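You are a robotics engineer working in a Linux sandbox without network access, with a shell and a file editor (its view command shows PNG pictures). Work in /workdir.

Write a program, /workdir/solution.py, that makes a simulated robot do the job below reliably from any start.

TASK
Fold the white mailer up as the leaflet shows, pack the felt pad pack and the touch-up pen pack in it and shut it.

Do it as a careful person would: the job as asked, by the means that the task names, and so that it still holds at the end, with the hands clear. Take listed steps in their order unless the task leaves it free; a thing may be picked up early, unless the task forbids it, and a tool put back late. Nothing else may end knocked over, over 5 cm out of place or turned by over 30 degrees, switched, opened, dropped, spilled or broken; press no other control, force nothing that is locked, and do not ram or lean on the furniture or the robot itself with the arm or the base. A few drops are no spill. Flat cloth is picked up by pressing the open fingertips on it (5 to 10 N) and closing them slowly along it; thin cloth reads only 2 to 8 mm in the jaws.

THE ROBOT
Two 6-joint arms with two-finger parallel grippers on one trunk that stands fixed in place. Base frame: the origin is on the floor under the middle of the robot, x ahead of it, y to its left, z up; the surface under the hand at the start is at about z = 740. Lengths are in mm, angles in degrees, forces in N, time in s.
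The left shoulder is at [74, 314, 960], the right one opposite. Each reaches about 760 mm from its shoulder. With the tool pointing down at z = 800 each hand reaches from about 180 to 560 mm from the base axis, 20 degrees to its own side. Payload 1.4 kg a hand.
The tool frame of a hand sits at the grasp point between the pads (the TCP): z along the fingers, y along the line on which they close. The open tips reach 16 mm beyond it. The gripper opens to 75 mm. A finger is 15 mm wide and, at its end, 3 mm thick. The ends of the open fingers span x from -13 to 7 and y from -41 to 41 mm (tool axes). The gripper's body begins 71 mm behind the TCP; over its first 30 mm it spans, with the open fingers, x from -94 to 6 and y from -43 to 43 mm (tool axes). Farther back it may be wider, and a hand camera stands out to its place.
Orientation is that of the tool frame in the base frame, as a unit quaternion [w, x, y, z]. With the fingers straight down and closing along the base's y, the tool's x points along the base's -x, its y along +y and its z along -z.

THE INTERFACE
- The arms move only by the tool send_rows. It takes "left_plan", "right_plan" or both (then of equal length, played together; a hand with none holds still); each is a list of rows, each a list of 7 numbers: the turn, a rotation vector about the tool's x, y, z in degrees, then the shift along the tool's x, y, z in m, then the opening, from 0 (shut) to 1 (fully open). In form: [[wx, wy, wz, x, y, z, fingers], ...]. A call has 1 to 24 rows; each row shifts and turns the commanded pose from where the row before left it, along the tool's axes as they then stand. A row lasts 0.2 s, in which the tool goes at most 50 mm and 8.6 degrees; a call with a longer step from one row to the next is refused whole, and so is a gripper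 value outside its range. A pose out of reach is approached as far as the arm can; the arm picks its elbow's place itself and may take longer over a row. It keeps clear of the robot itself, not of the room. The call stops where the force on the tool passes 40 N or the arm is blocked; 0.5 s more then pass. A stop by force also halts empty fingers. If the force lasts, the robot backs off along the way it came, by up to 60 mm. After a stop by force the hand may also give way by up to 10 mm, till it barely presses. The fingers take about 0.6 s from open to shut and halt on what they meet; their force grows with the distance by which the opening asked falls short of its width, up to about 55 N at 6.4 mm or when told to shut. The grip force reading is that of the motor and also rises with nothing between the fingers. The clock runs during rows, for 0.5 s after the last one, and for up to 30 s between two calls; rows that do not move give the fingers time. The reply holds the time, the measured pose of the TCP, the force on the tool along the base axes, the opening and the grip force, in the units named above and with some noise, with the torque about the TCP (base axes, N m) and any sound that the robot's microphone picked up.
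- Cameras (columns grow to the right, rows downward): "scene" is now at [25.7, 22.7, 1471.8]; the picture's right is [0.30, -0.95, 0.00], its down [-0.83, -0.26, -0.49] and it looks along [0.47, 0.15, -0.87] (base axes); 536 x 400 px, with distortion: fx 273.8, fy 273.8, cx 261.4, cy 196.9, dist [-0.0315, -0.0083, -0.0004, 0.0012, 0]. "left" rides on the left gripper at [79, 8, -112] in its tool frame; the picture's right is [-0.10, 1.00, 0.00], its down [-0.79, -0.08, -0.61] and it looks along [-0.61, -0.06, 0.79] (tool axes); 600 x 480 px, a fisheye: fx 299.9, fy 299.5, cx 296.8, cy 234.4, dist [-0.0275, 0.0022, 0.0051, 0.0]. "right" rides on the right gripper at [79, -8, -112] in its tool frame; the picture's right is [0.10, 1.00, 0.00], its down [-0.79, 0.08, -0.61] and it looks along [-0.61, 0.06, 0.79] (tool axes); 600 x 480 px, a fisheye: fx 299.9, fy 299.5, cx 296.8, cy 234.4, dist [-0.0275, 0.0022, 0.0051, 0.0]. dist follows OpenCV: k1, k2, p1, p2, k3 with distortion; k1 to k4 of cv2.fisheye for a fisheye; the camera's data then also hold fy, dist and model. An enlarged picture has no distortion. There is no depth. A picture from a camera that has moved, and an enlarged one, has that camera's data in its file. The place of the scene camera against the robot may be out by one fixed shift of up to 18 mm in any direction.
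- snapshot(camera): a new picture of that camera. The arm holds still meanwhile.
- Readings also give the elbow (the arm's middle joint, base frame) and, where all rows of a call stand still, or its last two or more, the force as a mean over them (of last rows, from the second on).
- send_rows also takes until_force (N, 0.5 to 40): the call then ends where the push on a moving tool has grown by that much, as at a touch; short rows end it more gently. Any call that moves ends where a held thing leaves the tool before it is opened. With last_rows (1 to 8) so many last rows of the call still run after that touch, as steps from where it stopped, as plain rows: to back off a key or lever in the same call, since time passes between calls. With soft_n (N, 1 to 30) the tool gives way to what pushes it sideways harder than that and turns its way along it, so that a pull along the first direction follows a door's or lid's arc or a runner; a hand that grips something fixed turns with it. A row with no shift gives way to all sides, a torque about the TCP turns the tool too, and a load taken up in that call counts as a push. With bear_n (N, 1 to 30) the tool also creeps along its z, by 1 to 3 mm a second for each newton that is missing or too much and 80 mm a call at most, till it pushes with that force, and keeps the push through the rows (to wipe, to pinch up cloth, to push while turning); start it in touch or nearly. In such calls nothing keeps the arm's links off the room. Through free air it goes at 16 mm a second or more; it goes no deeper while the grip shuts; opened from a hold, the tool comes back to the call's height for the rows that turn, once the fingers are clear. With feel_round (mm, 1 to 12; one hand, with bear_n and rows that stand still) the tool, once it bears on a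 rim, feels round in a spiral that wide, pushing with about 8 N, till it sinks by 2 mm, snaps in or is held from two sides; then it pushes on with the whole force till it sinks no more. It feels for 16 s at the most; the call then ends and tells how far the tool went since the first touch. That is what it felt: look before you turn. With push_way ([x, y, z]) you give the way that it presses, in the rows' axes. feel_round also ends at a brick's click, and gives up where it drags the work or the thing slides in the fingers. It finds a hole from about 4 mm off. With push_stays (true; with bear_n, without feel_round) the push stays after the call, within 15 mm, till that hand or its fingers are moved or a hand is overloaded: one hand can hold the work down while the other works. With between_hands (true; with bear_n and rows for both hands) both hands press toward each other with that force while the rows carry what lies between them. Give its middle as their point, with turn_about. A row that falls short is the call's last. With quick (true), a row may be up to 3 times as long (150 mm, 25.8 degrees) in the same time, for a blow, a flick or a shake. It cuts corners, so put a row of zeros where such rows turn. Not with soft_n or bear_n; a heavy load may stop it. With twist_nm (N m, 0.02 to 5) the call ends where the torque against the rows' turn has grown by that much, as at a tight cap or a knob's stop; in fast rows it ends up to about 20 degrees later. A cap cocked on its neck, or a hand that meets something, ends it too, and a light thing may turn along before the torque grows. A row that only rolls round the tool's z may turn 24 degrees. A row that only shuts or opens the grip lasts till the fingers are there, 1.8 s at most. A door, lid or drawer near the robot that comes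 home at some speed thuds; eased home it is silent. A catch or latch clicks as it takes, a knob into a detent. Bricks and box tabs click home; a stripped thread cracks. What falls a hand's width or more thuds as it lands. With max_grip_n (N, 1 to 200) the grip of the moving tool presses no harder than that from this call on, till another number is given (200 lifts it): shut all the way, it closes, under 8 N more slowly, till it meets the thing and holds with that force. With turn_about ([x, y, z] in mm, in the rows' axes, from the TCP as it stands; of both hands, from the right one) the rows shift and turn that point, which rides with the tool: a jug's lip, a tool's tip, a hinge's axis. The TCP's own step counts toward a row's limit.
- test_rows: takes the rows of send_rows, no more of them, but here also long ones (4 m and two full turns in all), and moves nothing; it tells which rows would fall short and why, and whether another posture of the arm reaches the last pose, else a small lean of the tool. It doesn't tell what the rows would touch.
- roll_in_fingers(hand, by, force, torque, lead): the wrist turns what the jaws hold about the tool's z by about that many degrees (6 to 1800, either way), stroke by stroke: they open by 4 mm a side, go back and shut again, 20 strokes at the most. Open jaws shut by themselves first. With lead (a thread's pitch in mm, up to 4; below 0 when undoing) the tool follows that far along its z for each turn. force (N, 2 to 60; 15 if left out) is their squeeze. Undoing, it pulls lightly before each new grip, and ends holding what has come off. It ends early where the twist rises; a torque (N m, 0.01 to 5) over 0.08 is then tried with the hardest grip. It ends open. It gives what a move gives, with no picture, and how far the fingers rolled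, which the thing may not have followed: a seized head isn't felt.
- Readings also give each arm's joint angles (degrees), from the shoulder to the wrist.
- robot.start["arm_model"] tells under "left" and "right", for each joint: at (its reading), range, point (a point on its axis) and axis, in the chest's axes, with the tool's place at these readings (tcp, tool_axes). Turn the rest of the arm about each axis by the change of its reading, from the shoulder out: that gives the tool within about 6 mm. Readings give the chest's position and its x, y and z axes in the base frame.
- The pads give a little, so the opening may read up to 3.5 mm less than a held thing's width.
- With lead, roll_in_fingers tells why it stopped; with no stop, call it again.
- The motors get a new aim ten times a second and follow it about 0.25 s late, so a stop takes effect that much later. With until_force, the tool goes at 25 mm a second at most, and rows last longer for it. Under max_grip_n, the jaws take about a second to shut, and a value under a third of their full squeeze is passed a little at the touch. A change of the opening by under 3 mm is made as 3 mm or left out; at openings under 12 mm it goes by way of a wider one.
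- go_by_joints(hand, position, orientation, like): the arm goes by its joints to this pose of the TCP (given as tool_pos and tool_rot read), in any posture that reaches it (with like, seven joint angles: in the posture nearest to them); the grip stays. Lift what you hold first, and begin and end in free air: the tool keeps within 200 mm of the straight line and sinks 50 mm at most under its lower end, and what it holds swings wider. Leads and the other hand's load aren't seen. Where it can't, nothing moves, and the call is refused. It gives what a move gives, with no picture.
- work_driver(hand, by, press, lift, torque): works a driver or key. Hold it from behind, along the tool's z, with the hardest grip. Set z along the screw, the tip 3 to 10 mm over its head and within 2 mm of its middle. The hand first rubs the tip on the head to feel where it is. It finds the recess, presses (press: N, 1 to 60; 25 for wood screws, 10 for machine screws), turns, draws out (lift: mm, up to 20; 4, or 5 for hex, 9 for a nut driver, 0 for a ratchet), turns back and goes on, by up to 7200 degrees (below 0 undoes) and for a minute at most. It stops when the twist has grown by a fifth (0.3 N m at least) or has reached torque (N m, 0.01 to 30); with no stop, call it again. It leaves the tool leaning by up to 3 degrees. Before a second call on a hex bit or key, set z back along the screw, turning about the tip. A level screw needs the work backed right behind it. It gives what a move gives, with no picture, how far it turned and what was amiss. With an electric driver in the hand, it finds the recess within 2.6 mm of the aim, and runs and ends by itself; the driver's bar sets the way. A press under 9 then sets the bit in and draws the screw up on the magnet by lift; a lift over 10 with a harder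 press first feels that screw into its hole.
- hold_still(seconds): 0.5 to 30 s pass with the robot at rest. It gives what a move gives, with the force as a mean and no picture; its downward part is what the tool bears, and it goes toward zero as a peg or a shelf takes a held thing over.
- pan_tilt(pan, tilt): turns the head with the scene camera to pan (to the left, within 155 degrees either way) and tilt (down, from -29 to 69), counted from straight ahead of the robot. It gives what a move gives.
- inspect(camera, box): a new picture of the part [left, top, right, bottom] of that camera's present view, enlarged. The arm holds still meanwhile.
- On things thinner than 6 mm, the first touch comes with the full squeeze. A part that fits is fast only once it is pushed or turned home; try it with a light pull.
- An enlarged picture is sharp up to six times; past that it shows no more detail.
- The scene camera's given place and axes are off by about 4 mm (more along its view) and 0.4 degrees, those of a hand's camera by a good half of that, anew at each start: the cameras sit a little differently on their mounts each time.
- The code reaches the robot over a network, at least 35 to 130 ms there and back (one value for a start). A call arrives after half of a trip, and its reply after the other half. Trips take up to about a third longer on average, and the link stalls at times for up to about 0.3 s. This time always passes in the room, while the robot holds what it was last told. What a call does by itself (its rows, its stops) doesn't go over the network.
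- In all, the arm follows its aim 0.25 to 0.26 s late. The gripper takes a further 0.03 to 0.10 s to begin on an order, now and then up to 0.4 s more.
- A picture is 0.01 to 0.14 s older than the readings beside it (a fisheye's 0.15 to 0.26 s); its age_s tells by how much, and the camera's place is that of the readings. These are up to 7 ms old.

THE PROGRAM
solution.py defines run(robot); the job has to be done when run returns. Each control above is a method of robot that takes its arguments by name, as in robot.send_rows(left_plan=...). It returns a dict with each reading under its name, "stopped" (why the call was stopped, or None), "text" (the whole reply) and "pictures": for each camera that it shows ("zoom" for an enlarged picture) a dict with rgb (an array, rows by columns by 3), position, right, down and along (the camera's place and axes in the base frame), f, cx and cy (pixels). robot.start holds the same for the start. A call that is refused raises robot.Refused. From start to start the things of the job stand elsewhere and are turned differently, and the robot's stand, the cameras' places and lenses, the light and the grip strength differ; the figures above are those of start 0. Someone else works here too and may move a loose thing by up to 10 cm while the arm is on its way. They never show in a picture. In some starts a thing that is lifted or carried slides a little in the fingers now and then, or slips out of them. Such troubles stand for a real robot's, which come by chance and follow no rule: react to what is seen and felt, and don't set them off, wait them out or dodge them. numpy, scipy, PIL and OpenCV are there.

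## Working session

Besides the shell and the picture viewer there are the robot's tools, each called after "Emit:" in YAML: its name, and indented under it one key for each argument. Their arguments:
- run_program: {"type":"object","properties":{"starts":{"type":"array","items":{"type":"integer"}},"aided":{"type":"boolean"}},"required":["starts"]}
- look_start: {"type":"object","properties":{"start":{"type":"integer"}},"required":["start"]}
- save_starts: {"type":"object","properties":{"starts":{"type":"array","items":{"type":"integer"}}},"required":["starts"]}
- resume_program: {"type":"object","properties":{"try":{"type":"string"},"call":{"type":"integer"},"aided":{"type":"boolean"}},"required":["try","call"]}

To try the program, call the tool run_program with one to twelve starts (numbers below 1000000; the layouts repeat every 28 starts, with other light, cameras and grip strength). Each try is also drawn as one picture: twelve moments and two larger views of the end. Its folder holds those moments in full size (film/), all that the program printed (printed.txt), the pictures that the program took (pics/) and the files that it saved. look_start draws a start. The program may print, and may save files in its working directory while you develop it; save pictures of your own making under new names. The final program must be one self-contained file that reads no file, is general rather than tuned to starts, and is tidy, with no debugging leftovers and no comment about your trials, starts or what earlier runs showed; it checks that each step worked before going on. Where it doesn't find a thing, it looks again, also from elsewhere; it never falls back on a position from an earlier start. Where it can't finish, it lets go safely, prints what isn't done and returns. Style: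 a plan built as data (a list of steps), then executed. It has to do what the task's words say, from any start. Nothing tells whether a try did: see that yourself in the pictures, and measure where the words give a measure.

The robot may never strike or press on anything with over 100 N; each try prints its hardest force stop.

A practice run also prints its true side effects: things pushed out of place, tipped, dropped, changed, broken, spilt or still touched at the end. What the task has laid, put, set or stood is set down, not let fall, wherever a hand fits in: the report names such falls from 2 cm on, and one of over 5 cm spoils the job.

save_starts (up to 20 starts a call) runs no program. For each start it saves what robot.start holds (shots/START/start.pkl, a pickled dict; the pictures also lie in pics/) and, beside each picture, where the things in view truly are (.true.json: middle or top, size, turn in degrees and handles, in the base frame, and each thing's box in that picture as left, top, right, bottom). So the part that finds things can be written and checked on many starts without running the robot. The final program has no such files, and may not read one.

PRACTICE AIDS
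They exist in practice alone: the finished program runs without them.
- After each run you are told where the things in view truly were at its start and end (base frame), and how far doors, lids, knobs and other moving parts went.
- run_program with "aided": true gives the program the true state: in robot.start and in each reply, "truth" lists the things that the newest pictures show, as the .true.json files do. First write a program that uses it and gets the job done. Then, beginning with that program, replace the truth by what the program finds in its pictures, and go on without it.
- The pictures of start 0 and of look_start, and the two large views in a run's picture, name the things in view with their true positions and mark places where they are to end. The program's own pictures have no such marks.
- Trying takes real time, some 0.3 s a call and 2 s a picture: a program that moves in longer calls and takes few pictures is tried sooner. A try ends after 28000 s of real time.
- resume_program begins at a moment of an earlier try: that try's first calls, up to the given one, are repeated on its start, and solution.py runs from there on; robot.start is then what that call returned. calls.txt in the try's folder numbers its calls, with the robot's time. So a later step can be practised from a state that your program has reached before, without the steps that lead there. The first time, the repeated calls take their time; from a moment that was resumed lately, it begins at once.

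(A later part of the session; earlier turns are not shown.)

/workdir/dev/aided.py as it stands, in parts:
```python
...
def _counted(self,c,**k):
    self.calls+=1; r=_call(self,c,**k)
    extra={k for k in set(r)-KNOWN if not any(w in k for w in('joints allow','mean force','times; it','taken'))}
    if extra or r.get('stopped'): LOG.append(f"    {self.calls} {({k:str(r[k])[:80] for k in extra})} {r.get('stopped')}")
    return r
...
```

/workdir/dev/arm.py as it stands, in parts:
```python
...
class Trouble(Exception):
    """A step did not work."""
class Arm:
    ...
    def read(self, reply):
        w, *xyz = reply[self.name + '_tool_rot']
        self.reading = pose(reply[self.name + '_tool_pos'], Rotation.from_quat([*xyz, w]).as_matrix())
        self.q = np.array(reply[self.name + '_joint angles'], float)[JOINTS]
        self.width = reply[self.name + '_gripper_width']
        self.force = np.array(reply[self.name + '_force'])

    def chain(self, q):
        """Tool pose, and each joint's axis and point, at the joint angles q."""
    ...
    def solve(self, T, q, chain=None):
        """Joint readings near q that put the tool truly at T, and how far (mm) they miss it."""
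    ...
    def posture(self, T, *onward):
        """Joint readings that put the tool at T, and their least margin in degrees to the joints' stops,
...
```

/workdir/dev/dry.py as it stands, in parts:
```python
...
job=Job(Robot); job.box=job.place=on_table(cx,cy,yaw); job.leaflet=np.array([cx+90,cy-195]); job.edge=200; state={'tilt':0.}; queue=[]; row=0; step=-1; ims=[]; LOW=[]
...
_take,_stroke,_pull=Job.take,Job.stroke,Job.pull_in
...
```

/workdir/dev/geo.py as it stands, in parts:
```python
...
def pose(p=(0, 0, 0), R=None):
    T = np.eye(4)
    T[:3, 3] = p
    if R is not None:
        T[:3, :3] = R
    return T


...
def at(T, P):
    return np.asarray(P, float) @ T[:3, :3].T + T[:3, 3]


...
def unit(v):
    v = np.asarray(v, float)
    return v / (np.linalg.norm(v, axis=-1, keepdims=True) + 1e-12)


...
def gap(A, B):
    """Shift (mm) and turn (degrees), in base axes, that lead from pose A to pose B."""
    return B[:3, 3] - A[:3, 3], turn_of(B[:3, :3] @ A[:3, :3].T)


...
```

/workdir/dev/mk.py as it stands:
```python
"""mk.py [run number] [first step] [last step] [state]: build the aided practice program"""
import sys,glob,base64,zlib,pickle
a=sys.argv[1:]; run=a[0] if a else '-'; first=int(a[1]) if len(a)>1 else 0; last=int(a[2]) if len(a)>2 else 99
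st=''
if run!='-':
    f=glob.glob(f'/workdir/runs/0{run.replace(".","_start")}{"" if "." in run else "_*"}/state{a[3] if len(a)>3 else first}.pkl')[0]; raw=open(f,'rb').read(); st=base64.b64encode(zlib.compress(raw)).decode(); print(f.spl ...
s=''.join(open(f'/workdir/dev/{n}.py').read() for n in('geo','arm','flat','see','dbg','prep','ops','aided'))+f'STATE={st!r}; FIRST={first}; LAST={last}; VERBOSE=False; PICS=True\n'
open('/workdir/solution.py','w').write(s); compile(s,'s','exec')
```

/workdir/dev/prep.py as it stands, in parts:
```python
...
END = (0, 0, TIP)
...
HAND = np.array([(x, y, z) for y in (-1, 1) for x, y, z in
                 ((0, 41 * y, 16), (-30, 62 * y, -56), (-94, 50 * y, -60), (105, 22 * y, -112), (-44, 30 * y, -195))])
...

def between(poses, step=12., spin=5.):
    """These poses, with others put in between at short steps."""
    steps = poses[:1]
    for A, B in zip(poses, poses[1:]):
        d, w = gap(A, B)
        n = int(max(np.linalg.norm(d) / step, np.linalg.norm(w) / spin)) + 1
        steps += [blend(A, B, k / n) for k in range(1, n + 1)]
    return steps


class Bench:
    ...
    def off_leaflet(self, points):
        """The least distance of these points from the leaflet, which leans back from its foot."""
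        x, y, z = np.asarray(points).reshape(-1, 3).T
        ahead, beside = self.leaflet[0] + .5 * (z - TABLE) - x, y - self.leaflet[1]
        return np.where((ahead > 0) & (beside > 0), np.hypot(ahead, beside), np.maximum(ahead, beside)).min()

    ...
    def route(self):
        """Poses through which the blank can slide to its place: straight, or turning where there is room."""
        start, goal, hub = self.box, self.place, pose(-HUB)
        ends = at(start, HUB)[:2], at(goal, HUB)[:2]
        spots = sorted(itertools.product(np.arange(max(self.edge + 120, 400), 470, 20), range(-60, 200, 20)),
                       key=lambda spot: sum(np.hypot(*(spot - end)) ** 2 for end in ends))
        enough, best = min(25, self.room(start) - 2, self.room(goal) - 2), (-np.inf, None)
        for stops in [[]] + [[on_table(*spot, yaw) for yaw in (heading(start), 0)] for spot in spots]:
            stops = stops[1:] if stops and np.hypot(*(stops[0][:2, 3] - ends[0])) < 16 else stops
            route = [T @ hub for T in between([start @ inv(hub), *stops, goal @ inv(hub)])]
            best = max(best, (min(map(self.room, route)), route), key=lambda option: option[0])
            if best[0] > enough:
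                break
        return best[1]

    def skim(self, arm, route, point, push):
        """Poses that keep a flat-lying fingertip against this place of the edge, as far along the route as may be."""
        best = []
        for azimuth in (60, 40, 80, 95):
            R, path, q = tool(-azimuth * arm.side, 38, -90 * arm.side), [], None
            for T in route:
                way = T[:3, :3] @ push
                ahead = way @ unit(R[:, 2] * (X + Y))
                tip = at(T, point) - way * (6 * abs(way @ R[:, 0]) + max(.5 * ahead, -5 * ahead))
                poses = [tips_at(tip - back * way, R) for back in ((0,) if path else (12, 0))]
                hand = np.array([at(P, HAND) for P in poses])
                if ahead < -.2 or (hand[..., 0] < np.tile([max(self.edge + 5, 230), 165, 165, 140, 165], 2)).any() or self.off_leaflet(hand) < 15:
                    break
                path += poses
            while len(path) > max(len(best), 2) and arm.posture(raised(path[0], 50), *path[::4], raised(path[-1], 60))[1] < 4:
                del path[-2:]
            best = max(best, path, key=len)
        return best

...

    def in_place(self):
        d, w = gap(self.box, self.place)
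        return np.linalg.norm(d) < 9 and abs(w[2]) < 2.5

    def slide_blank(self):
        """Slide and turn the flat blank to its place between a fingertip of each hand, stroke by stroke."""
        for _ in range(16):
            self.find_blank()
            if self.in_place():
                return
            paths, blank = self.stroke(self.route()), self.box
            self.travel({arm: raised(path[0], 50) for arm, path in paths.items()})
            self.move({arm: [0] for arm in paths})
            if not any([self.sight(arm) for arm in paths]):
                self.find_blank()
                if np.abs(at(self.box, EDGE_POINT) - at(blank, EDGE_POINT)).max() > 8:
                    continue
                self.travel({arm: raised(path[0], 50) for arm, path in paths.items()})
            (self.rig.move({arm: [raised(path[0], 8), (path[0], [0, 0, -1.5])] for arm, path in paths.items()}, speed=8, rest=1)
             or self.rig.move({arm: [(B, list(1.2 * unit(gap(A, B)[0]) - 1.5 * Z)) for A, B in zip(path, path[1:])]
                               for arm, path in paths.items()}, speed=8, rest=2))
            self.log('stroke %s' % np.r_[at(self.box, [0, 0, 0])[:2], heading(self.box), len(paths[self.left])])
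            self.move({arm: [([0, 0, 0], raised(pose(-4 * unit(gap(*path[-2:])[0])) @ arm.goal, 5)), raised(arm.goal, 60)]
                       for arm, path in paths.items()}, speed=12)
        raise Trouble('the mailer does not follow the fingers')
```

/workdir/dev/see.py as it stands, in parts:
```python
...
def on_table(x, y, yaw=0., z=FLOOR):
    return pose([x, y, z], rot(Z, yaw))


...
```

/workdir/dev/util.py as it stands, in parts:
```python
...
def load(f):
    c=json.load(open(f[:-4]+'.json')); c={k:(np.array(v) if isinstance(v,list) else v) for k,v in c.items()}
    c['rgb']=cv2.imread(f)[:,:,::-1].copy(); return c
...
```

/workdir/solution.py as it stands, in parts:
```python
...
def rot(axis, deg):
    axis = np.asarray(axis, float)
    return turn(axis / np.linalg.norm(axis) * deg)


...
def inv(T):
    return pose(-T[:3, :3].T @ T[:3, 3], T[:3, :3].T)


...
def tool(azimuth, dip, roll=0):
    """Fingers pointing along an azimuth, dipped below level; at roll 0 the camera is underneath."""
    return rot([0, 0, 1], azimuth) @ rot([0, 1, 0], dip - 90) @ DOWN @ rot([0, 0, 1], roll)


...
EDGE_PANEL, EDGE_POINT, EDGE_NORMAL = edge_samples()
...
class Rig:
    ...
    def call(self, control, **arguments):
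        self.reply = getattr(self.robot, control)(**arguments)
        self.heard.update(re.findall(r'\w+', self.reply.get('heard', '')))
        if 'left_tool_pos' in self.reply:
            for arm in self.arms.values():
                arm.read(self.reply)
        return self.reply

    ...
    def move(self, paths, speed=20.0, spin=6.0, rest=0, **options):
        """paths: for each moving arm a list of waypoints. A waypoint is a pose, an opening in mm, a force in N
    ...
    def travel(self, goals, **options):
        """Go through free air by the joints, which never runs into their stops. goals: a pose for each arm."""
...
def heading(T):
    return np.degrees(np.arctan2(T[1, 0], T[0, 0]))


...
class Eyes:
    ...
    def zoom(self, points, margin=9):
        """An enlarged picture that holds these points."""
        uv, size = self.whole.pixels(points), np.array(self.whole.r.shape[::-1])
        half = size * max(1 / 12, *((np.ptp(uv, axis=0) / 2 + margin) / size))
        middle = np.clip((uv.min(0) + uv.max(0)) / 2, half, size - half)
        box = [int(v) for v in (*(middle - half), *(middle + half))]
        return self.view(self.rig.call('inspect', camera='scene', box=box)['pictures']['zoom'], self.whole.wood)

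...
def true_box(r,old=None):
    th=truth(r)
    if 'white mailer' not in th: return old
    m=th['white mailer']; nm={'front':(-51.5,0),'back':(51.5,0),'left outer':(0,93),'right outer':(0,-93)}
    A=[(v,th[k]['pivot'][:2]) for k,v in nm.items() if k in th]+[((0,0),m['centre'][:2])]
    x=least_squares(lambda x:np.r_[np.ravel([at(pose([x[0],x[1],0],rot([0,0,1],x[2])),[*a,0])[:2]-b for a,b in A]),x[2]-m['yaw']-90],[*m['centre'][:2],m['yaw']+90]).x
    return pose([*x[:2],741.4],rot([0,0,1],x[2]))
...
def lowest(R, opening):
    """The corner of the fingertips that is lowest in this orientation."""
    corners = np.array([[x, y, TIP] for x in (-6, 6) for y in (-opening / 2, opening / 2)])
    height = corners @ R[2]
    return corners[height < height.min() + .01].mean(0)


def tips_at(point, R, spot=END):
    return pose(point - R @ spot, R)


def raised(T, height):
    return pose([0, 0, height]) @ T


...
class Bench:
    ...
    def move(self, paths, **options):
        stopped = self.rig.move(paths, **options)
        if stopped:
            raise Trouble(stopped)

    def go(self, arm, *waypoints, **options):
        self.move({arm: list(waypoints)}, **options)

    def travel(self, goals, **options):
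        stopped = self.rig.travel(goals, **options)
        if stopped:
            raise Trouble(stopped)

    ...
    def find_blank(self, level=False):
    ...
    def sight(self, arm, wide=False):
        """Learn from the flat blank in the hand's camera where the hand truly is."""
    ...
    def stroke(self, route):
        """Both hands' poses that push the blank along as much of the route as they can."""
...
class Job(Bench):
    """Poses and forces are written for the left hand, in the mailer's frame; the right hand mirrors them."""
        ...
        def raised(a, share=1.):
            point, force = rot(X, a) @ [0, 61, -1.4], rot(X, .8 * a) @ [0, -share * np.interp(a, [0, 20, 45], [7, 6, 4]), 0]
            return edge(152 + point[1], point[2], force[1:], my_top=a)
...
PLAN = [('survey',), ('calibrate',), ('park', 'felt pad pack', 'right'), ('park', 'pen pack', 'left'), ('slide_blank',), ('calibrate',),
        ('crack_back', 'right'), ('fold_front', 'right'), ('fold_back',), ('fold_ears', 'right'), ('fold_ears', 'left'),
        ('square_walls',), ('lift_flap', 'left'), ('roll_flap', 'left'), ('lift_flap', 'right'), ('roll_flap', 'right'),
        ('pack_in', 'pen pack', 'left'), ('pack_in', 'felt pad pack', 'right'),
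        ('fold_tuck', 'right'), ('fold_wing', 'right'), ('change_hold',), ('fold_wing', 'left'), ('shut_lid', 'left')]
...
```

```bash
cd /workdir/runs/063_start10; grep -v 'sight .* True' log.txt | cut -c1-200
```

```text
== 4 slide_blank [] call 45
  blank [417.2 124.6] -112.6 off [-10.8   4.2   0. ] -0.1
    53 {'stops so far': '1, the hardest at 40 N', 'stopped in row 15 (left hand)': 'the force on the tool passed its limit at 40 N (the readings are from after the '} stopped in row 15 (left hand): th
  53 stroke [ 417.2  124.6 -112.6    9. ]: @425,152,742 y254 t0 | l[ -61 -186    2]w0 r[146 135   0]w0
    54 {'stops so far': '1, the hardest at 40 N'} None
  blank [414.7 156.1] -106.7 off [-10.7   4.5   0. ] -0.3
    57 {'stops so far': '1, the hardest at 40 N'} None
    58 {'stops so far': '1, the hardest at 40 N'} None
    61 {'stops so far': '1, the hardest at 40 N'} None
    62 {'stops so far': '1, the hardest at 40 N'} None
  62 stroke [ 414.7  156.1 -106.7    5. ]: @434,154,742 | l[ -73 -136    0]w0 r[ 31 199   1]w0
    63 {'stops so far': '1, the hardest at 40 N'} None
  blank [423.1 158.6] -106.4 off [-10.6   4.4   0. ] -0.2
    66 {'stops so far': '1, the hardest at 40 N'} None
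    67 {'stops so far': '1, the hardest at 40 N'} None
    70 {'stops so far': '1, the hardest at 40 N'} None
    71 {'stops so far': '1, the hardest at 40 N'} None
  71 stroke [ 423.1  158.6 -106.4   11. ]: @417,133,742 y-87 | l[ -50 -124    1]w0 r[-79 143   2]w0
    72 {'stops so far': '1, the hardest at 40 N'} None
  blank [406.2 137.5] -87.4 off [-10.7   4.6   0. ] -0.5
    75 {'stops so far': '1, the hardest at 40 N'} None
    76 {'stops so far': '1, the hardest at 40 N'} None
    77 {'stops so far': '1, the hardest at 40 N'} None
    80 {'stops so far': '1, the hardest at 40 N'} None
    81 {'stops so far': '1, the hardest at 40 N'} None
  81 stroke [406.2 137.5 -87.4   4. ]: @425,150,742 | l[  58 -134    0]w0 r[247 -23   1]w0
    82 {'stops so far': '1, the hardest at 40 N'} None
  blank [414.1 154.8] -86.8 off [-10.8   4.5   0. ] -0.0
    85 {'stops so far': '1, the hardest at 40 N'} None
    86 {'stops so far': '1, the hardest at 40 N'} None
    87 {'stops so far': '1, the hardest at 40 N'} None
    90 {'stops so far': '1, the hardest at 40 N'} None
    91 {'stopped in row 11 (left hand)': 'the force on the tool passed its limit at 40 N (the readings are from after the ', 'stops so far': '2, the hardest at 40 N'} stopped in row 11 (left hand): th
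  91 stroke [414.1 154.8 -86.8   6. ]: @418,154,742 y-70 | l[ -90 -101    1]w0 r[  0 179   0]w0
    92 {'stops so far': '2, the hardest at 40 N'} None
  blank [407.2 158.8] -70.1 off [-10.4   4.4   0. ] -0.3
    95 {'stops so far': '2, the hardest at 40 N'} None
    96 {'stops so far': '2, the hardest at 40 N'} None
    97 {'stops so far': '2, the hardest at 40 N'} None
    100 {'stops so far': '2, the hardest at 40 N'} None
    101 {'stops so far': '2, the hardest at 40 N'} None
    102 {'stops so far': '2, the hardest at 40 N'} None
  102 stroke [407.2 158.8 -70.1  14. ]: @424,141,742 y-44 | l[-142  -16    0]w0 r[205  14   2]w0
    103 {'stops so far': '2, the hardest at 40 N'} None
  blank [413.1 145. ] -44.2 off [-10.7   4.4   0. ] -0.4
    106 {'stops so far': '2, the hardest at 40 N'} None
    107 {'stops so far': '2, the hardest at 40 N'} None
    110 {'stops so far': '2, the hardest at 40 N'} None
    111 {'stops so far': '2, the hardest at 40 N'} None
  111 stroke [413.1 145.  -44.2   8. ]: @402,105,742 y-25 | l[-100   71   -1]w0 r[224 -55   1]w0
    112 {'stops so far': '2, the hardest at 40 N'} None
  blank [390.4 108.4] -25.0 off [-10.6   4.8   0. ] -0.2
    115 {'stops so far': '2, the hardest at 40 N'} None
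    116 {'stops so far': '2, the hardest at 40 N'} None
    119 {'stops so far': '2, the hardest at 40 N', 'left hand out of reach, approached as far as the arm can': "row 4 (row 4: the arm would meet the robot's body; short by 3.0 mm and 0.0 degre"} None
  119 stroke [390.4 108.4 -25.    7. ]: @401,104,742 | l[-129  -73   26]w0 r[  75 -154   24]w0
    120 {'stops so far': '2, the hardest at 40 N', 'left hand out of reach, approached as far as the arm can': "row 1 (row 1: the arm would meet the robot's body; short by 6.0 mm and 0.0 degre"} None
TROUBLE row 1 (row 1: the arm would meet the robot's body; short by 6.0 mm and 0.0 degrees)
  121 end:  | l[-129  -73   26]w0 r[  73 -155   29]w0
```

```bash
cd /workdir/runs/063_start10; ls; grep -n '^ *\(53\|91\|119\|120\) ' calls.txt | cut -c1-900; sed -n 1,5p calls.txt | cut -c1-300
```

```text
calls.txt
data.pkl
film
film.png
log.txt
pics
printed.txt
solution.py
state4.pkl
53:53 74.2 s send_rows
91:91 141.7 s send_rows
119:119 185.9 s send_rows
120:120 186.7 s send_rows
1 4.8 s send_rows
2 5.8 s pan_tilt
3 5.9 s snapshot
4 5.9 s snapshot
5 6.2 s inspect
```

View /workdir/runs/063_start10/film.png

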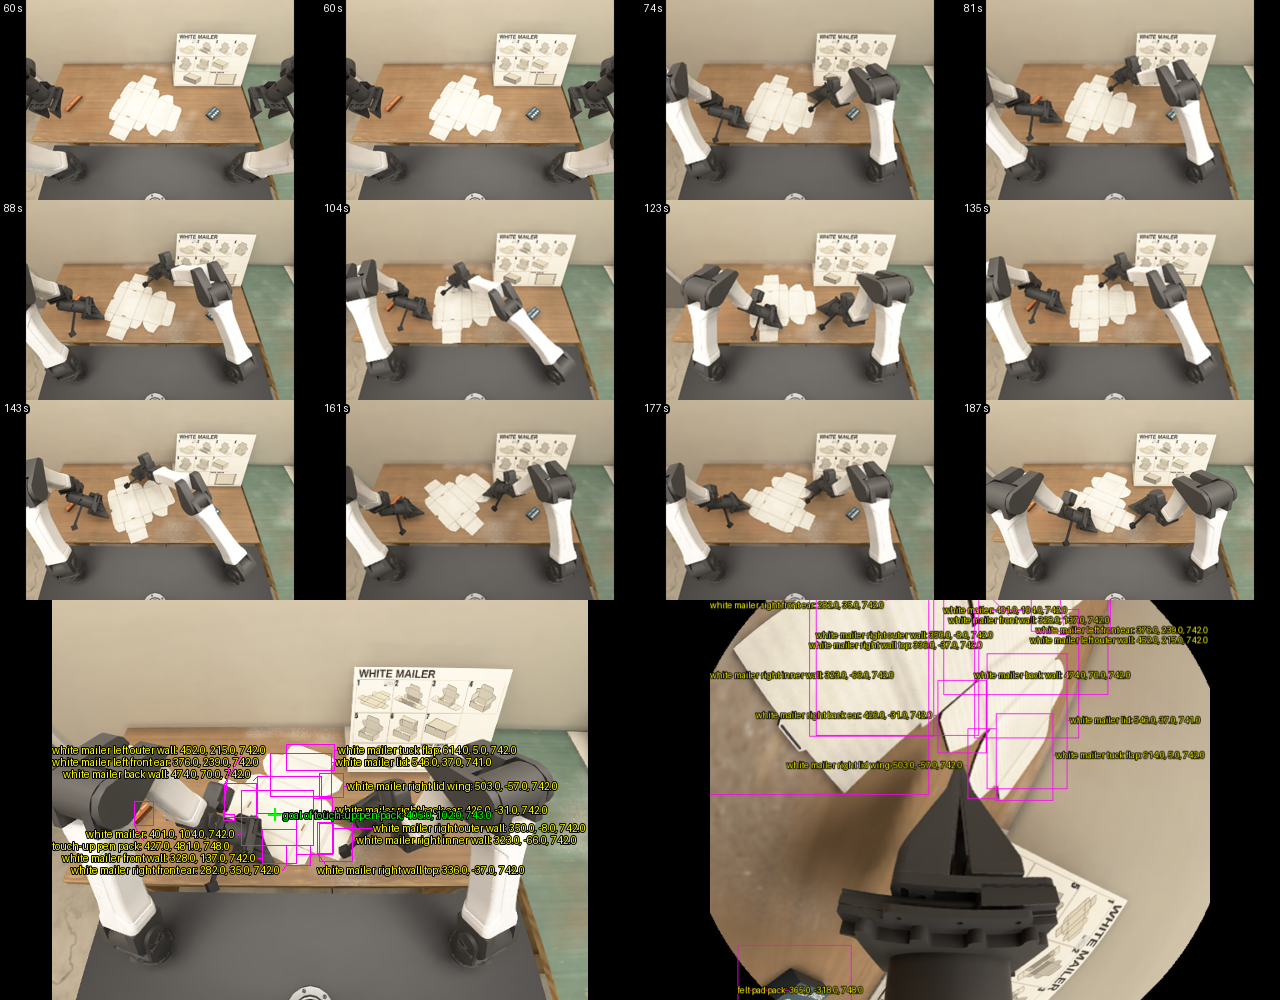

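```bash
cd /workdir/dev; cat > /tmp/d.py <<'E'
import sys; sys.argv=['dry.py','1','0','s:10']; sys.path.insert(0,'/workdir/dev')
exec(open('/workdir/dev/dry.py').read())
np.set_printoptions(precision=2)
st=pickle.load(open('/workdir/runs/063_start10/state4.pkl','rb')); job.__dict__.update(st['job'])
for n,d in st['arms'].items(): job.rig.arms[n].__dict__.update(d)
for b in((417.2,124.6,-112.6),(414.7,156.1,-106.7),(423.1,158.6,-106.4),(406.2,137.5,-87.4),(414.1,154.8,-86.8),(407.2,158.8,-70.1),(413.1,145,-44.2),(390.4,108.4,-25)):
    job.box=on_table(*b); P=_stroke(job,job.route())
    for a,p in P.items():
        q=a.posture(p[0])[0]; r=[]
        for A,B in zip(p,p[1:]):
            q=a.solve(B,q)[0]; T,ax,pt=a.chain(q); J=np.radians(np.cross(ax,at(T,END)-pt)); C=J.T@(J/a.STIFFNESS[:,None])*57.3/1000; r.append(C[2]@unit(gap(A,B)[0])/C[2,2])
        print(b[2],a.name[0],at(p[0],END)[:2].round(),'az',round(np.degrees(np.arctan2(*p[0][1::-1,2]))),np.array(r),round(C[2,2],1))
print(at(P[job.left][0],HAND).round()[:5])
E
python /tmp/d.py
```

```text
START 10 edge 198.0 leaflet [ 544. -107.] place [440.  88.]
-112.6 l [270. 253.] az -95 [ 0.69 -0.69 -0.68 -0.68  0.64  0.67  0.69  0.7 ] 1.9
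-112.6 r [ 440. -111.] az 40 [0.46 0.69 0.69 0.69 0.7  0.71 0.71 0.71] 3.2
-106.7 l [289. 274.] az -80 [ 0.15 -0.04 -0.03  0.41] 1.9
-106.7 r [574.  42.] az 40 [0.53 0.51 0.5  0.52] 4.2
-106.4 l [429. 285.] az -95 [0.54 0.12 0.18 0.21 0.25 0.31 0.36 0.42 0.47 0.51] 2.0
-106.4 r [583.  46.] az 40 [0.52 0.53 0.5  0.47 0.43 0.4  0.36 0.32 0.29 0.25] 4.9
-87.4 l [255.  54.] az -95 [-0.15 -0.55 -0.55] 1.8
-87.4 r [ 384. -141.] az 40 [0.42 0.72 0.72] 2.4
-86.8 l [335. 273.] az -95 [0.58 0.47 0.52 0.56 0.59] 1.9
-86.8 r [602. 101.] az 40 [0.36 0.39 0.35 0.32 0.28] 4.9
-70.1 l [527. 284.] az -60 [-0.12 -0.43 -0.4  -0.39 -0.36 -0.32 -0.28 -0.24 -0.19 -0.13 -0.07 -0.01  0.06] 1.8
-70.1 r [322. -15.] az 60 [0.3  0.1  0.17 0.23 0.29 0.34 0.39 0.44 0.48 0.51 0.54 0.57 0.59] 2.6
-44.2 l [466. 309.] az -60 [ 0.14 -0.14 -0.08 -0.01  0.06  0.12  0.18] 1.8
-44.2 r [415. -48.] az 40 [0.7  0.51 0.55 0.58 0.6  0.62 0.63] 3.2
-25 l [245.  97.] az -95 [0.08 0.37 0.36 0.35 0.33 0.33] 1.9
-25 r [396. -62.] az 40 [0.71 0.56 0.58 0.6  0.61 0.62] 3.1
[[242.  72. 775.]
 [276. 113. 836.]
 [341. 118. 829.]
 [148. 193. 839.]
 [301. 240. 896.]]
```

```bash
cd /workdir/dev; sed -i "s/('joints allow',/('stops so far','stopped in','joints allow',/" aided.py; cat > exp.py <<'E'

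def experiment(self):
    a=self.right
    for x,az,dip,roll,N,sp,way in ((265,95,38,90,1.5,8,90),(265,95,38,90,1.5,3,90),(265,95,38,90,.5,8,90),(265,95,33,90,1.5,8,90),(290,70,38,90,1.5,8,90),(300,95,38,90,1.5,8,135),(280,95,38,90,1.5,8,40),(420,40,38,90,1.5,8,40),(440,40,38,90,1.5,8,90),(440,20,38,90,1.5,8,90),(440,10,55,0,1.5,8,90),(440,40,75,0,1.5,8,90)):
        R=tool(az,dip,roll); d=rot(Z,way)@X; p0=np.array([x,-235.,740]); path=[tips_at(p0+d*s,R,lowest(R,0)+(R.T@[0,0,0])) for s in(0,20,40,60)]
        path=[raised(T,2.4 if roll else 0) for T in path]
        try:
            self.travel({a:raised(path[0],50)}); self.go(a,0); self.go(a,raised(path[0],8),(path[0],[0,0,-N]),speed=8,rest=1); f0=a.force; z0=at(a.now,END)[2]
            T,ax,pt=a.chain(a.q); J=np.radians(np.cross(ax,at(T,END)-pt)); C=J.T@(J/a.STIFFNESS[:,None])*57.3/1000
            st=self.rig.move({a:[(B,list(1.2*d-N*Z)) for B in path[1:]]},speed=sp)
            load=np.linalg.lstsq(J/a.STIFFNESS[:,None]*57.3/1000,a.command_q-a.q,rcond=None)[0]
            print(x,az,dip,N,sp,way,'ratio %.2f'%(C[2]@d/C[2,2]),'Czz %.1f'%C[2,2],'z %.1f %.1f'%(z0,at(a.now,END)[2]),'lag',at(path[-1],END)-at(a.now,END),'load',load,'f',a.force-f0,st and st[:20])
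            self.go(a,[0,0,0],raised(a.goal,50))
        except Trouble as e: print(x,az,str(e)[:70])
Job.experiment=experiment; PLAN[FIRST]=('experiment',); LAST=FIRST+1
E
python mk.py 59 4 5; cat exp.py >> ../solution.py
```

```text
059_start10 call 45
```

Emit:
resume_program:
  try: "059_start10"
  call: 45
  aided: true

```text
start 10: the program ran to its end; ended at 163 s after 58 calls; force stops 0; side effects: none; picture: runs/064_start10/film.png
truly, at the start (base frame, mm): white mailer middle [428.0, 120.0, 741.0], turned 158.0 degrees; felt pad pack middle [365.0, -318.0, 748.0], turned -48.0 degrees; white mailer inside top [426.0, 116.0, 743.0], turned 158.0 degrees; touch-up pen pack middle [378.0, 398.0, 748.0], turned 151.0 degrees; white mailer tuck flap middle [339.0, -97.0, 741.0], turned to -0.0 degrees (shut 90.0, open 0.0); white mailer lid middle [367.0, -27.0, 741.0], turned to -0.0 degrees (shut 90.0, open 0.0); white mailer right lid wing middle [272.0, 12.0, 741.0], turned to 0.0 degrees (shut 90.0, open 0.0); white mailer left lid wing middle [462.0, -67.0, 741.0], turned to 0.0 degrees (shut 90.0, open 0.0); white mailer right front ear middle [354.0, 236.0, 741.0], turned to -0.0 degrees (shut 90.0, open 0.0); white mailer back wall middle [397.0, 46.0, 741.0], turned to -0.0 degrees (shut 90.0, open 0.0); white mailer right outer wall middle [315.0, 167.0, 741.0], turned to -0.0 degrees (shut 90.0, open 0.0); white mailer right wall top middle [285.0, 179.0, 741.0], turned to -0.0 degrees (shut 90.0, open 0.0); white mailer right inner wall middle [256.0, 191.0, 741.0], turned to -0.0 degrees (shut 90.0, open 0.0); white mailer right back ear middle [294.0, 90.0, 741.0], turned to 0.0 degrees (shut 90.0, open 0.0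); white mailer front wall middle [458.0, 194.0, 741.0], turned to 0.0 degrees (shut 90.0, open 0.0); white mailer left back ear middle [502.0, 4.0, 741.0], turned to 0.0 degrees (shut 90.0, open 0.0)
truly, at the end (base frame, mm): white mailer middle [429.0, 131.0, 742.0], turned 156.0 degrees; felt pad pack middle [373.0, -170.0, 748.0], turned -49.0 degrees; white mailer inside top [427.0, 127.0, 743.0], turned 156.0 degrees; touch-up pen pack middle [427.0, 481.0, 748.0], turned 151.0 degrees; white mailer left lid wing middle [457.0, -57.0, 742.0], turned to 0.0 degrees (shut 90.0, open 0.0); white mailer tuck flap middle [332.0, -83.0, 741.0], turned to 0.0 degrees (shut 90.0, open 0.0); white mailer lid middle [363.0, -14.0, 742.0], turned to 0.0 degrees (shut 90.0, open 0.0); white mailer left back ear middle [498.0, 12.0, 742.0], turned to 0.0 degrees (shut 90.0, open 0.0); mailer leaflet middle [649.0, -320.0, 873.0], turned -90.0 degrees; white mailer back wall middle [395.0, 57.0, 742.0], turned to -0.0 degrees (shut 90.0, open 0.0); white mailer left wall top middle [570.0, 67.0, 742.0], turned to -0.0 degrees (shut 90.0, open 0.0); white mailer left outer wall middle [540.0, 80.0, 742.0], turned to 0.0 degrees (shut 90.0, open 0.0); white mailer right lid wing middle [269.0, 28.0, 742.0], turned to 0.0 degrees (shut 90.0, open 0.0); white mailer left inner wall middle [598.0, 54.0, 742.0], turned to -0.0 degrees (shut 90.0, open 0.0); white mailer right front ear middle [359.0, 249.0, 742.0], turned to 0.0 degrees (shut 90.0, open 0.0); white mailer right inner wall middle [259.0, 208.0, 742.0], turned to 0.0 degrees (shut 90.0, open 0.0)
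truly, parts that move: white mailer tuck flap turns from 90 (shut) to 0 (open) degrees: -0 at the start, -0 to -0 on the way, 0 at the end; white mailer lid turns from 90 (shut) to 0 (open) degrees: -0 at the start, -0 to -0 on the way, 0 at the end; white mailer right lid wing turns from 90 (shut) to 0 (open) degrees: 0 at the start, 0 to 0 on the way, 0 at the end; white mailer left lid wing turns from 90 (shut) to 0 (open) degrees: 0 at the start, 0 to 0 on the way, 0 at the end; white mailer right front ear turns from 90 (shut) to 0 (open) degrees: -0 at the start, -0 to -0 on the way, 0 at the end; white mailer back wall turns from 90 (shut) to 0 (open) degrees: -0 at the start, -0 to -0 on the way, -0 at the end; white mailer right outer wall turns from 90 (shut) to 0 (open) degrees: -0 at the start, -0 to -0 on the way, -0 at the end; white mailer right wall top turns from 90 (shut) to 0 (open) degrees: -0 at the start, -0 to -0 on the way, 0 at the end
265 95 38 1.5 8 90 ratio 0.65 Czz 1.9 z 740.7 741.1 lag [1.6 0.9 1.3] load [ 0.6 -1.6  1.7] f [ 0.5 -1.   0.1] None
265 95 38 1.5 3 90 ratio 0.65 Czz 1.9 z 740.5 740.7 lag [0.7 2.2 1.7] load [ 0.2  2.  -1.4] f [ 1.9 -1.6 -2.9] None
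265 95 38 0.5 8 90 ratio 0.64 Czz 2.0 z 741.6 742.6 lag [ 1.7  0.7 -0.2] load [0.6 0.7 0. ] f [ 2.3 -1.8 -0.8] None
265 95 33 1.5 8 90 ratio 0.56 Czz 2.2 z 740.8 742.2 lag [-0.3  1.   0.2] load [ 0.2  0.3 -0.5] f [ 1.3 -2.6 -0.6] None
290 70 row 2 (row 2: the arm would meet the robot's body; short by 6.0 mm and
300 95 38 1.5 8 135 ratio 0.63 Czz 1.9 z 739.7 740.1 lag [4.4 2.1 2.3] load [ 1.2 -0.2  0.9] f [ 1.2 -0.2 -1.2] None
280 95 38 1.5 8 40 ratio 0.19 Czz 1.9 z 739.5 742.7 lag [ 1.1 -0.1 -0.3] load [ 1.  -1.2  0.2] f [-0.9 -2.2  1. ] None
420 40 38 1.5 8 40 ratio 0.59 Czz 1.9 z 753.6 740.8 lag [1.2 0.2 1.6] load [ 1.1  1.  -0.4] f [-2.7  0.  -6.8] None
440 40 38 1.5 8 90 ratio 0.34 Czz 2.0 z 750.9 743.1 lag [ 1.2 -0.6 -0.7] load [-0.2  1.9 -2.3] f [-0.7 -1.2 -4.5] None
440 20 38 1.5 8 90 ratio 0.21 Czz 2.4 z 741.2 743.8 lag [ 0.9 -1.2 -1.4] load [ 2.8  4.  -5.6] f [ 3.   0.5 -6.7] None
440 10 55 1.5 8 90 ratio 0.27 Czz 1.4 z 742.2 742.2 lag [ 5.2 33.7  1.2] load [ 4.6 14.5 -8.4] f [ -3.7 -10.    5.2] None
440 40 75 1.5 8 90 ratio 0.32 Czz 0.6 z 740.7 740.8 lag [ 3.1 -2.7  0.8] load [-0.5 -0.1  3. ] f [-0.7 -1.9  0.2] None
end call 103
```

```bash
cd /workdir/dev; cat > exp.py <<'E'

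def experiment(self):
    self.find_blank(); route=self.route(); paths=self.stroke(route)
    self.travel({arm: raised(path[0], 50) for arm, path in paths.items()})
    self.move({arm: [0] for arm in paths})
    [self.sight(arm) for arm in paths]
    def load(a):
        T,ax,pt=a.chain(a.q); J=np.radians(np.cross(ax,at(T,END)-pt)); return np.linalg.lstsq(J/a.STIFFNESS[:,None]*57.3/1000,a.command_q-a.q,rcond=None)[0]
    def show(tag):
        self.rig.call('inspect',camera='left',box=[235,170,360,270])
        self.eyes.zoom(at(self.box,EDGE_POINT)); T=self.gauge@true_box(self.rig.reply)
        print(tag,T[:2,3],round(heading(T),1),*[f'{at(inv(T)@a.now,END)} lag {at(a.goal,END)-at(a.now,END)} f {a.force}' for a in paths])
    self.move({arm: [raised(path[0], 8), (path[0], [0, 0, -1.5])] for arm, path in paths.items()}, speed=8, rest=1)
    show('down')
    W={arm: [(B, list(1.2 * unit(gap(A, B)[0]) - 1.5 * Z)) for A, B in zip(path, path[1:])] for arm, path in paths.items()}
    for k in range(8):
        st=self.rig.move({a:w[k:k+1] for a,w in W.items()},speed=8); show(k)
        if st: print(st); break
Job.experiment=experiment; PLAN[FIRST]=('experiment',); LAST=FIRST+1
E
python mk.py 59 4 5; cat exp.py >> ../solution.py
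```

```text
059_start10 call 45
```

Emit:
resume_program:
  try: "059_start10"
  call: 45
  aided: true

```text
start 10: the program ran to its end; ended at 80 s after 33 calls; force stops 0; side effects: ck box right inner is still touched; picture: runs/065_start10/film.png
truly, at the start (base frame, mm): white mailer middle [428.0, 120.0, 741.0], turned 158.0 degrees; felt pad pack middle [365.0, -318.0, 748.0], turned -48.0 degrees; white mailer inside top [426.0, 116.0, 743.0], turned 158.0 degrees; touch-up pen pack middle [378.0, 398.0, 748.0], turned 151.0 degrees; white mailer tuck flap middle [339.0, -97.0, 741.0], turned to -0.0 degrees (shut 90.0, open 0.0); white mailer lid middle [367.0, -27.0, 741.0], turned to -0.0 degrees (shut 90.0, open 0.0); white mailer right lid wing middle [272.0, 12.0, 741.0], turned to 0.0 degrees (shut 90.0, open 0.0); white mailer left lid wing middle [462.0, -67.0, 741.0], turned to 0.0 degrees (shut 90.0, open 0.0); white mailer right front ear middle [354.0, 236.0, 741.0], turned to -0.0 degrees (shut 90.0, open 0.0); white mailer back wall middle [397.0, 46.0, 741.0], turned to -0.0 degrees (shut 90.0, open 0.0); white mailer right outer wall middle [315.0, 167.0, 741.0], turned to -0.0 degrees (shut 90.0, open 0.0); white mailer right wall top middle [285.0, 179.0, 741.0], turned to -0.0 degrees (shut 90.0, open 0.0); white mailer right inner wall middle [256.0, 191.0, 741.0], turned to -0.0 degrees (shut 90.0, open 0.0); white mailer right back ear middle [294.0, 90.0, 741.0], turned to 0.0 degrees (shut 90.0, open 0.0); white mailer front wall middle [458.0, 194.0, 741.0], turned to 0.0 degrees (shut 90.0, open 0.0); white mailer left back ear middle [502.0, 4.0, 741.0], turned to 0.0 degrees (shut 90.0, open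 0.0)
truly, at the end (base frame, mm): white mailer middle [420.0, 140.0, 742.0], turned 168.0 degrees; felt pad pack middle [365.0, -318.0, 748.0], turned -48.0 degrees; white mailer inside top [419.0, 136.0, 743.0], turned 168.0 degrees; touch-up pen pack middle [427.0, 481.0, 748.0], turned 151.0 degrees; white mailer left lid wing middle [487.0, -38.0, 742.0], turned to 0.0 degrees (shut 90.0, open 0.0); white mailer right inner wall middle [238.0, 179.0, 741.0], turned to 0.0 degrees (shut 90.0, open 0.0); white mailer right wall top middle [268.0, 172.0, 742.0], turned to -0.0 degrees (shut 90.0, open 0.0); white mailer right front ear middle [327.0, 241.0, 742.0], turned to 0.0 degrees (shut 90.0, open 0.0); white mailer right outer wall middle [300.0, 166.0, 742.0], turned to 0.0 degrees (shut 90.0, open 0.0); white mailer left back ear middle [513.0, 39.0, 742.0], turned to 0.0 degrees (shut 90.0, open 0.0); white mailer lid middle [386.0, -16.0, 742.0], turned to -0.0 degrees (shut 90.0, open 0.0); white mailer tuck flap middle [370.0, -90.0, 742.0], turned to 0.0 degrees (shut 90.0, open 0.0); white mailer right back ear middle [293.0, 86.0, 742.0], turned to 0.0 degrees (shut 90.0, open 0.0); white mailer back wall middle [403.0, 61.0, 742.0], turned to 0.0 degrees (shut 90.0, open 0.0); white mailer left outer wall middle [540.0, 114.0, 742.0], turned to 0.0 degrees (shut 90.0, open 0.0); white mailer left wall top middle [571.0, 107.0, 742.0], turned to 0.0 degrees (shut 90.0, open 0.0)
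truly, parts that move: white mailer tuck flap turns from 90 (shut) to 0 (open) degrees: -0 at the start, -0 to -0 on the way, 0 at the end; white mailer lid turns from 90 (shut) to 0 (open) degrees: -0 at the start, -0 to -0 on the way, -0 at the end; white mailer right lid wing turns from 90 (shut) to 0 (open) degrees: 0 at the start, 0 to 0 on the way, 0 at the end; white mailer left lid wing turns from 90 (shut) to 0 (open) degrees: 0 at the start, 0 to 0 on the way, 0 at the end; white mailer right front ear turns from 90 (shut) to 0 (open) degrees: -0 at the start, -0 to -0 on the way, 0 at the end; white mailer back wall turns from 90 (shut) to 0 (open) degrees: -0 at the start, -0 to -0 on the way, 0 at the end; white mailer right outer wall turns from 90 (shut) to 0 (open) degrees: -0 at the start, -0 to -0 on the way, 0 at the end; white mailer right wall top turns from 90 (shut) to 0 (open) degrees: -0 at the start, -0 to -0 on the way, -0 at the end
down [417.2 124.6] -112.6 [ -63.7 -184.6   -0.7] lag [-1.1 -1.6  1.7] f [-1.  -0.7  0.8] [211.7 107.6  -1. ] lag [4.8 1.3 2. ] f [-1.2  0.7  2.2]
0 [417.2 124.6] -112.6 [ -50.9 -185.1   -0.8] lag [-0.3 -1.1  1.8] f [0.7 2.5 0.4] [199.1 103.8  -0.1] lag [4.1 0.1 1.1] f [ 0.4 -0.1 -0.3]
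1 [416.9 131.3] -111.3 [ -60.9 -178.1   -0.9] lag [-1.7 -0.9  1.9] f [-0.4 -1.7  1.4] [195.4 106.    1.3] lag [ 1.7  0.4 -0.3] f [-1.2 -1.3  1.8]
2 [416.2 141.5] -109.5 [ -68.3 -169.7   -1.1] lag [-1.9 -0.6  2.1] f [-1.  -1.4  1.4] [196.3 106.3   1.6] lag [ 1.4  0.4 -0.6] f [-0.9 -1.6  1.9]
3 [415.7 149.2] -108.3 [ -76.8 -163.    -1. ] lag [-2.1 -1.2  2. ] f [-2.1 -0.8  1.4] [193.1 106.9   1.9] lag [ 1.5 -0.8 -0.9] f [-1.1 -0.5  2.5]
4 [416.3 150. ] -108.0 [ -62.  -169.1   -0.9] lag [-4.2 -1.6  1.9] f [1.7 3.1 3.7] [187.5 121.    2.1] lag [ 0.4  0.8 -1.1] f [-1.6 -1.3  2.9]
5 [415.1 149.8] -106.6 [ -50.4 -174.8   -0.6] lag [-3.1 -2.3  1.6] f [-0.3  0.7  0.3] [180.6 130.9   1.8] lag [ 0.7  0.8 -0.8] f [-1.5 -0.6  1.6]
6 [410.3 145.2] -103.2 [ -49.8 -174.4   -0.8] lag [-3.2 -2.5  1.8] f [1.9 3.4 2.4] [173.7 137.    0.7] lag [0.7 1.6 0.3] f [-2.2 -0.2  1.8]
7 [409.2 143.8] -102.2 [ -49.  -176.    -0.7] lag [-0.2 -0.3  0.4] f [0.4 0.2 1.2] [167.6 142.8  -0.3] lag [-0.2  0.3  0.2] f [-1.9 -1.8  1.7]
row 2 (row 2: the arm would meet the robot's body; short by 6.0 mm and 0.0 degrees)
end call 78
```

```bash
cd /workdir/dev; python - <<'E'
s=open('prep.py').read()
s=s.replace("def between(poses, step=12., spin=5.):","def between(poses, step=11., spin=3.5):")
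s=s.replace("np.arange(max(self.edge + 120, 400), 470, 20)","np.arange(max(self.edge + 120, 420), 490, 20)")
s=s.replace("for azimuth in (60, 40, 80, 95):","for azimuth in (40, 60, 80, 95, 110):")
s=s.replace("ahead < -.2 or (hand[..., 0] < np.tile([max(self.edge + 5, 230), 165, 165, 140, 165], 2)).any() or self.off_leaflet(hand) < 15:","ahead < -.2 or poses[0][0, 3] < self.edge + 10 or hand[..., 0].min() < 168 or self.off_leaflet(hand) < 15:")
a=s.index("            (self.rig.move({arm: [raised(path[0], 8)"); b=s.index("        raise Trouble('the mailer does not follow")
s=s[:a]+'''            self.shove(paths)
'''+s[b:]
s=s.replace('''    def in_place(self):''','''    def shove(self, paths):
        """Skim the fingertips over the table, a step at a time, and lift them as soon as one of them sticks."""
        stopped = self.rig.move({arm: [raised(path[0], 8), (path[0], [0, 0, -1.5])] for arm, path in paths.items()}, speed=8)
        for k in range(1, len(paths[self.left])):
            if stopped or any(np.linalg.norm(at(arm.goal, END) - at(arm.now, END)) > 9 for arm in paths):
                break
            ways = {arm: unit(gap(*path[k - 1:k + 1])[0]) for arm, path in paths.items()}
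            stopped = self.rig.move({arm: [(paths[arm][k], list(.8 * ways[arm] - 1.5 * Z))] for arm in paths}, speed=7)
        self.log('stroke %d of %d' % (k, len(paths[self.left]) - 1))
        back = {arm: pose(at(arm.now, END) - at(arm.goal, END) - 3 * unit(gap(*path[k - 1:k + 1])[0])) @ arm.goal for arm, path in paths.items()}
        self.rig.move({arm: [([0, 0, 0], raised(T, 4)), raised(T, 60)] for arm, T in back.items()}, speed=14)

    def in_place(self):''')
s=s.replace("for _ in range(16):\n            self.find_blank()","for _ in range(24):\n            self.find_blank()")
open('prep.py','w').write(s)
E
python mk.py 59 4 6
```

```text
059_start10 call 45
```

Emit:
resume_program:
  try: "059_start10"
  call: 45
  aided: true

```text
start 10: the program ran to its end; ended at 124 s after 37 calls; force stops 1, the hardest at 40 N; side effects: ck leaflet is still touched; picture: runs/066_start10/film.png
truly, at the start (base frame, mm): white mailer middle [428.0, 120.0, 741.0], turned 158.0 degrees; felt pad pack middle [365.0, -318.0, 748.0], turned -48.0 degrees; white mailer inside top [426.0, 116.0, 743.0], turned 158.0 degrees; touch-up pen pack middle [378.0, 398.0, 748.0], turned 151.0 degrees; white mailer tuck flap middle [339.0, -97.0, 741.0], turned to -0.0 degrees (shut 90.0, open 0.0); white mailer lid middle [367.0, -27.0, 741.0], turned to -0.0 degrees (shut 90.0, open 0.0); white mailer right lid wing middle [272.0, 12.0, 741.0], turned to 0.0 degrees (shut 90.0, open 0.0); white mailer left lid wing middle [462.0, -67.0, 741.0], turned to 0.0 degrees (shut 90.0, open 0.0); white mailer right front ear middle [354.0, 236.0, 741.0], turned to -0.0 degrees (shut 90.0, open 0.0); white mailer back wall middle [397.0, 46.0, 741.0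], turned to -0.0 degrees (shut 90.0, open 0.0); white mailer right outer wall middle [315.0, 167.0, 741.0], turned to -0.0 degrees (shut 90.0, open 0.0); white mailer right wall top middle [285.0, 179.0, 741.0], turned to -0.0 degrees (shut 90.0, open 0.0); white mailer right inner wall middle [256.0, 191.0, 741.0], turned to -0.0 degrees (shut 90.0, open 0.0); white mailer right back ear middle [294.0, 90.0, 741.0], turned to 0.0 degrees (shut 90.0, open 0.0); white mailer front wall middle [458.0, 194.0, 741.0], turned to 0.0 degrees (shut 90.0, open 0.0); white mailer left back ear middle [502.0, 4.0, 741.0], turned to 0.0 degrees (shut 90.0, open 0.0)
truly, at the end (base frame, mm): white mailer middle [434.0, 153.0, 742.0], turned -180.0 degrees; felt pad pack middle [365.0, -318.0, 748.0], turned -48.0 degrees; white mailer inside top [434.0, 149.0, 743.0], turned -180.0 degrees; touch-up pen pack middle [427.0, 481.0, 748.0], turned 151.0 degrees; white mailer right front ear middle [321.0, 232.0, 742.0], turned to 0.0 degrees (shut 90.0, open 0.0); white mailer front wall middle [433.0, 234.0, 741.0], turned to 0.0 degrees (shut 90.0, open 0.0); white mailer left lid wing middle [538.0, -6.0, 742.0], turned to 0.0 degrees (shut 90.0, open 0.0); mailer leaflet middle [643.0, -310.0, 873.0], turned -93.0 degrees; white mailer tuck flap middle [435.0, -81.0, 742.0], turned to 0.0 degrees (shut 90.0, open 0.0); white mailer right outer wall middle [311.0, 153.0, 742.0], turned to 0.0 degrees (shut 90.0, open 0.0); white mailer left front ear middle [546.0, 233.0, 742.0], turned to 0.0 degrees (shut 90.0, open 0.0); white mailer right wall top middle [279.0, 153.0, 742.0], turned to 0.0 degrees (shut 90.0, open 0.0); white mailer lid middle [435.0, -6.0, 741.0],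 turned to -0.0 degrees (shut 90.0, open 0.0); white mailer left back ear middle [547.0, 75.0, 742.0], turned to 0.0 degrees (shut 90.0, open 0.0); white mailer right inner wall middle [248.0, 153.0, 742.0], turned to 0.0 degrees (shut 90.0, open 0.0); white mailer left outer wall middle [556.0, 154.0, 742.0], turned to 0.0 degrees (shut 90.0, open 0.0)
truly, parts that move: white mailer tuck flap turns from 90 (shut) to 0 (open) degrees: -0 at the start, -0 to -0 on the way, 0 at the end; white mailer lid turns from 90 (shut) to 0 (open) degrees: -0 at the start, -0 to -0 on the way, -0 at the end; white mailer right lid wing turns from 90 (shut) to 0 (open) degrees: 0 at the start, 0 to 0 on the way, 0 at the end; white mailer left lid wing turns from 90 (shut) to 0 (open) degrees: 0 at the start, 0 to 0 on the way, 0 at the end; white mailer right front ear turns from 90 (shut) to 0 (open) degrees: -0 at the start, -0 to -0 on the way, 0 at the end; white mailer back wall turns from 90 (shut) to 0 (open) degrees: -0 at the start, -0 to -0 on the way, -0 at the end; white mailer right outer wall turns from 90 (shut) to 0 (open) degrees: -0 at the start, -0 to -0 on the way, 0 at the end; white mailer right wall top turns from 90 (shut) to 0 (open) degrees: -0 at the start, -0 to -0 on the way, 0 at the end
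TROUBLE 4 slide_blank stopped in row 18 (right hand): the force on the tool passed its limit at 40 N (the readings are from after the stop); the commanded pose is now the measured one
end call 82
```

```bash
cd /workdir/runs/066_start10; grep -v 'sight .* True' log.txt | cut -c1-200
```

```text
== 4 slide_blank [] call 45
  blank [417.2 124.6] -112.6 off [-10.8   4.2   0. ] -0.1
  57 stroke 5 of 5: @439,135,742 y247 t0 | l[-114 -136   -1]w0 r[226  39   3]w0
  blank [428.3 139. ] -113.3 off [-10.6   4.3   0. ] -0.4
  75 stroke 10 of 10: @434,153,742 y-90 | l[166 -75  -1]w0 r[125 163  -1]w0
  blank [423.4 157.7] -90.0 off [-10.6   4.3   0. ] -0.2
    81 {} stopped in row 18 (right hand): the force on the tool passed its limit at 40 N (the readings are from after the stop); the commanded pose is now the measured one
TROUBLE stopped in row 18 (right hand): the force on the tool passed its limit at 40 N (the readings are from after the stop); the commanded pose is now the measured one
  82 end:  | l[-166  -58   97]w0 r[284 166  88]w0
```

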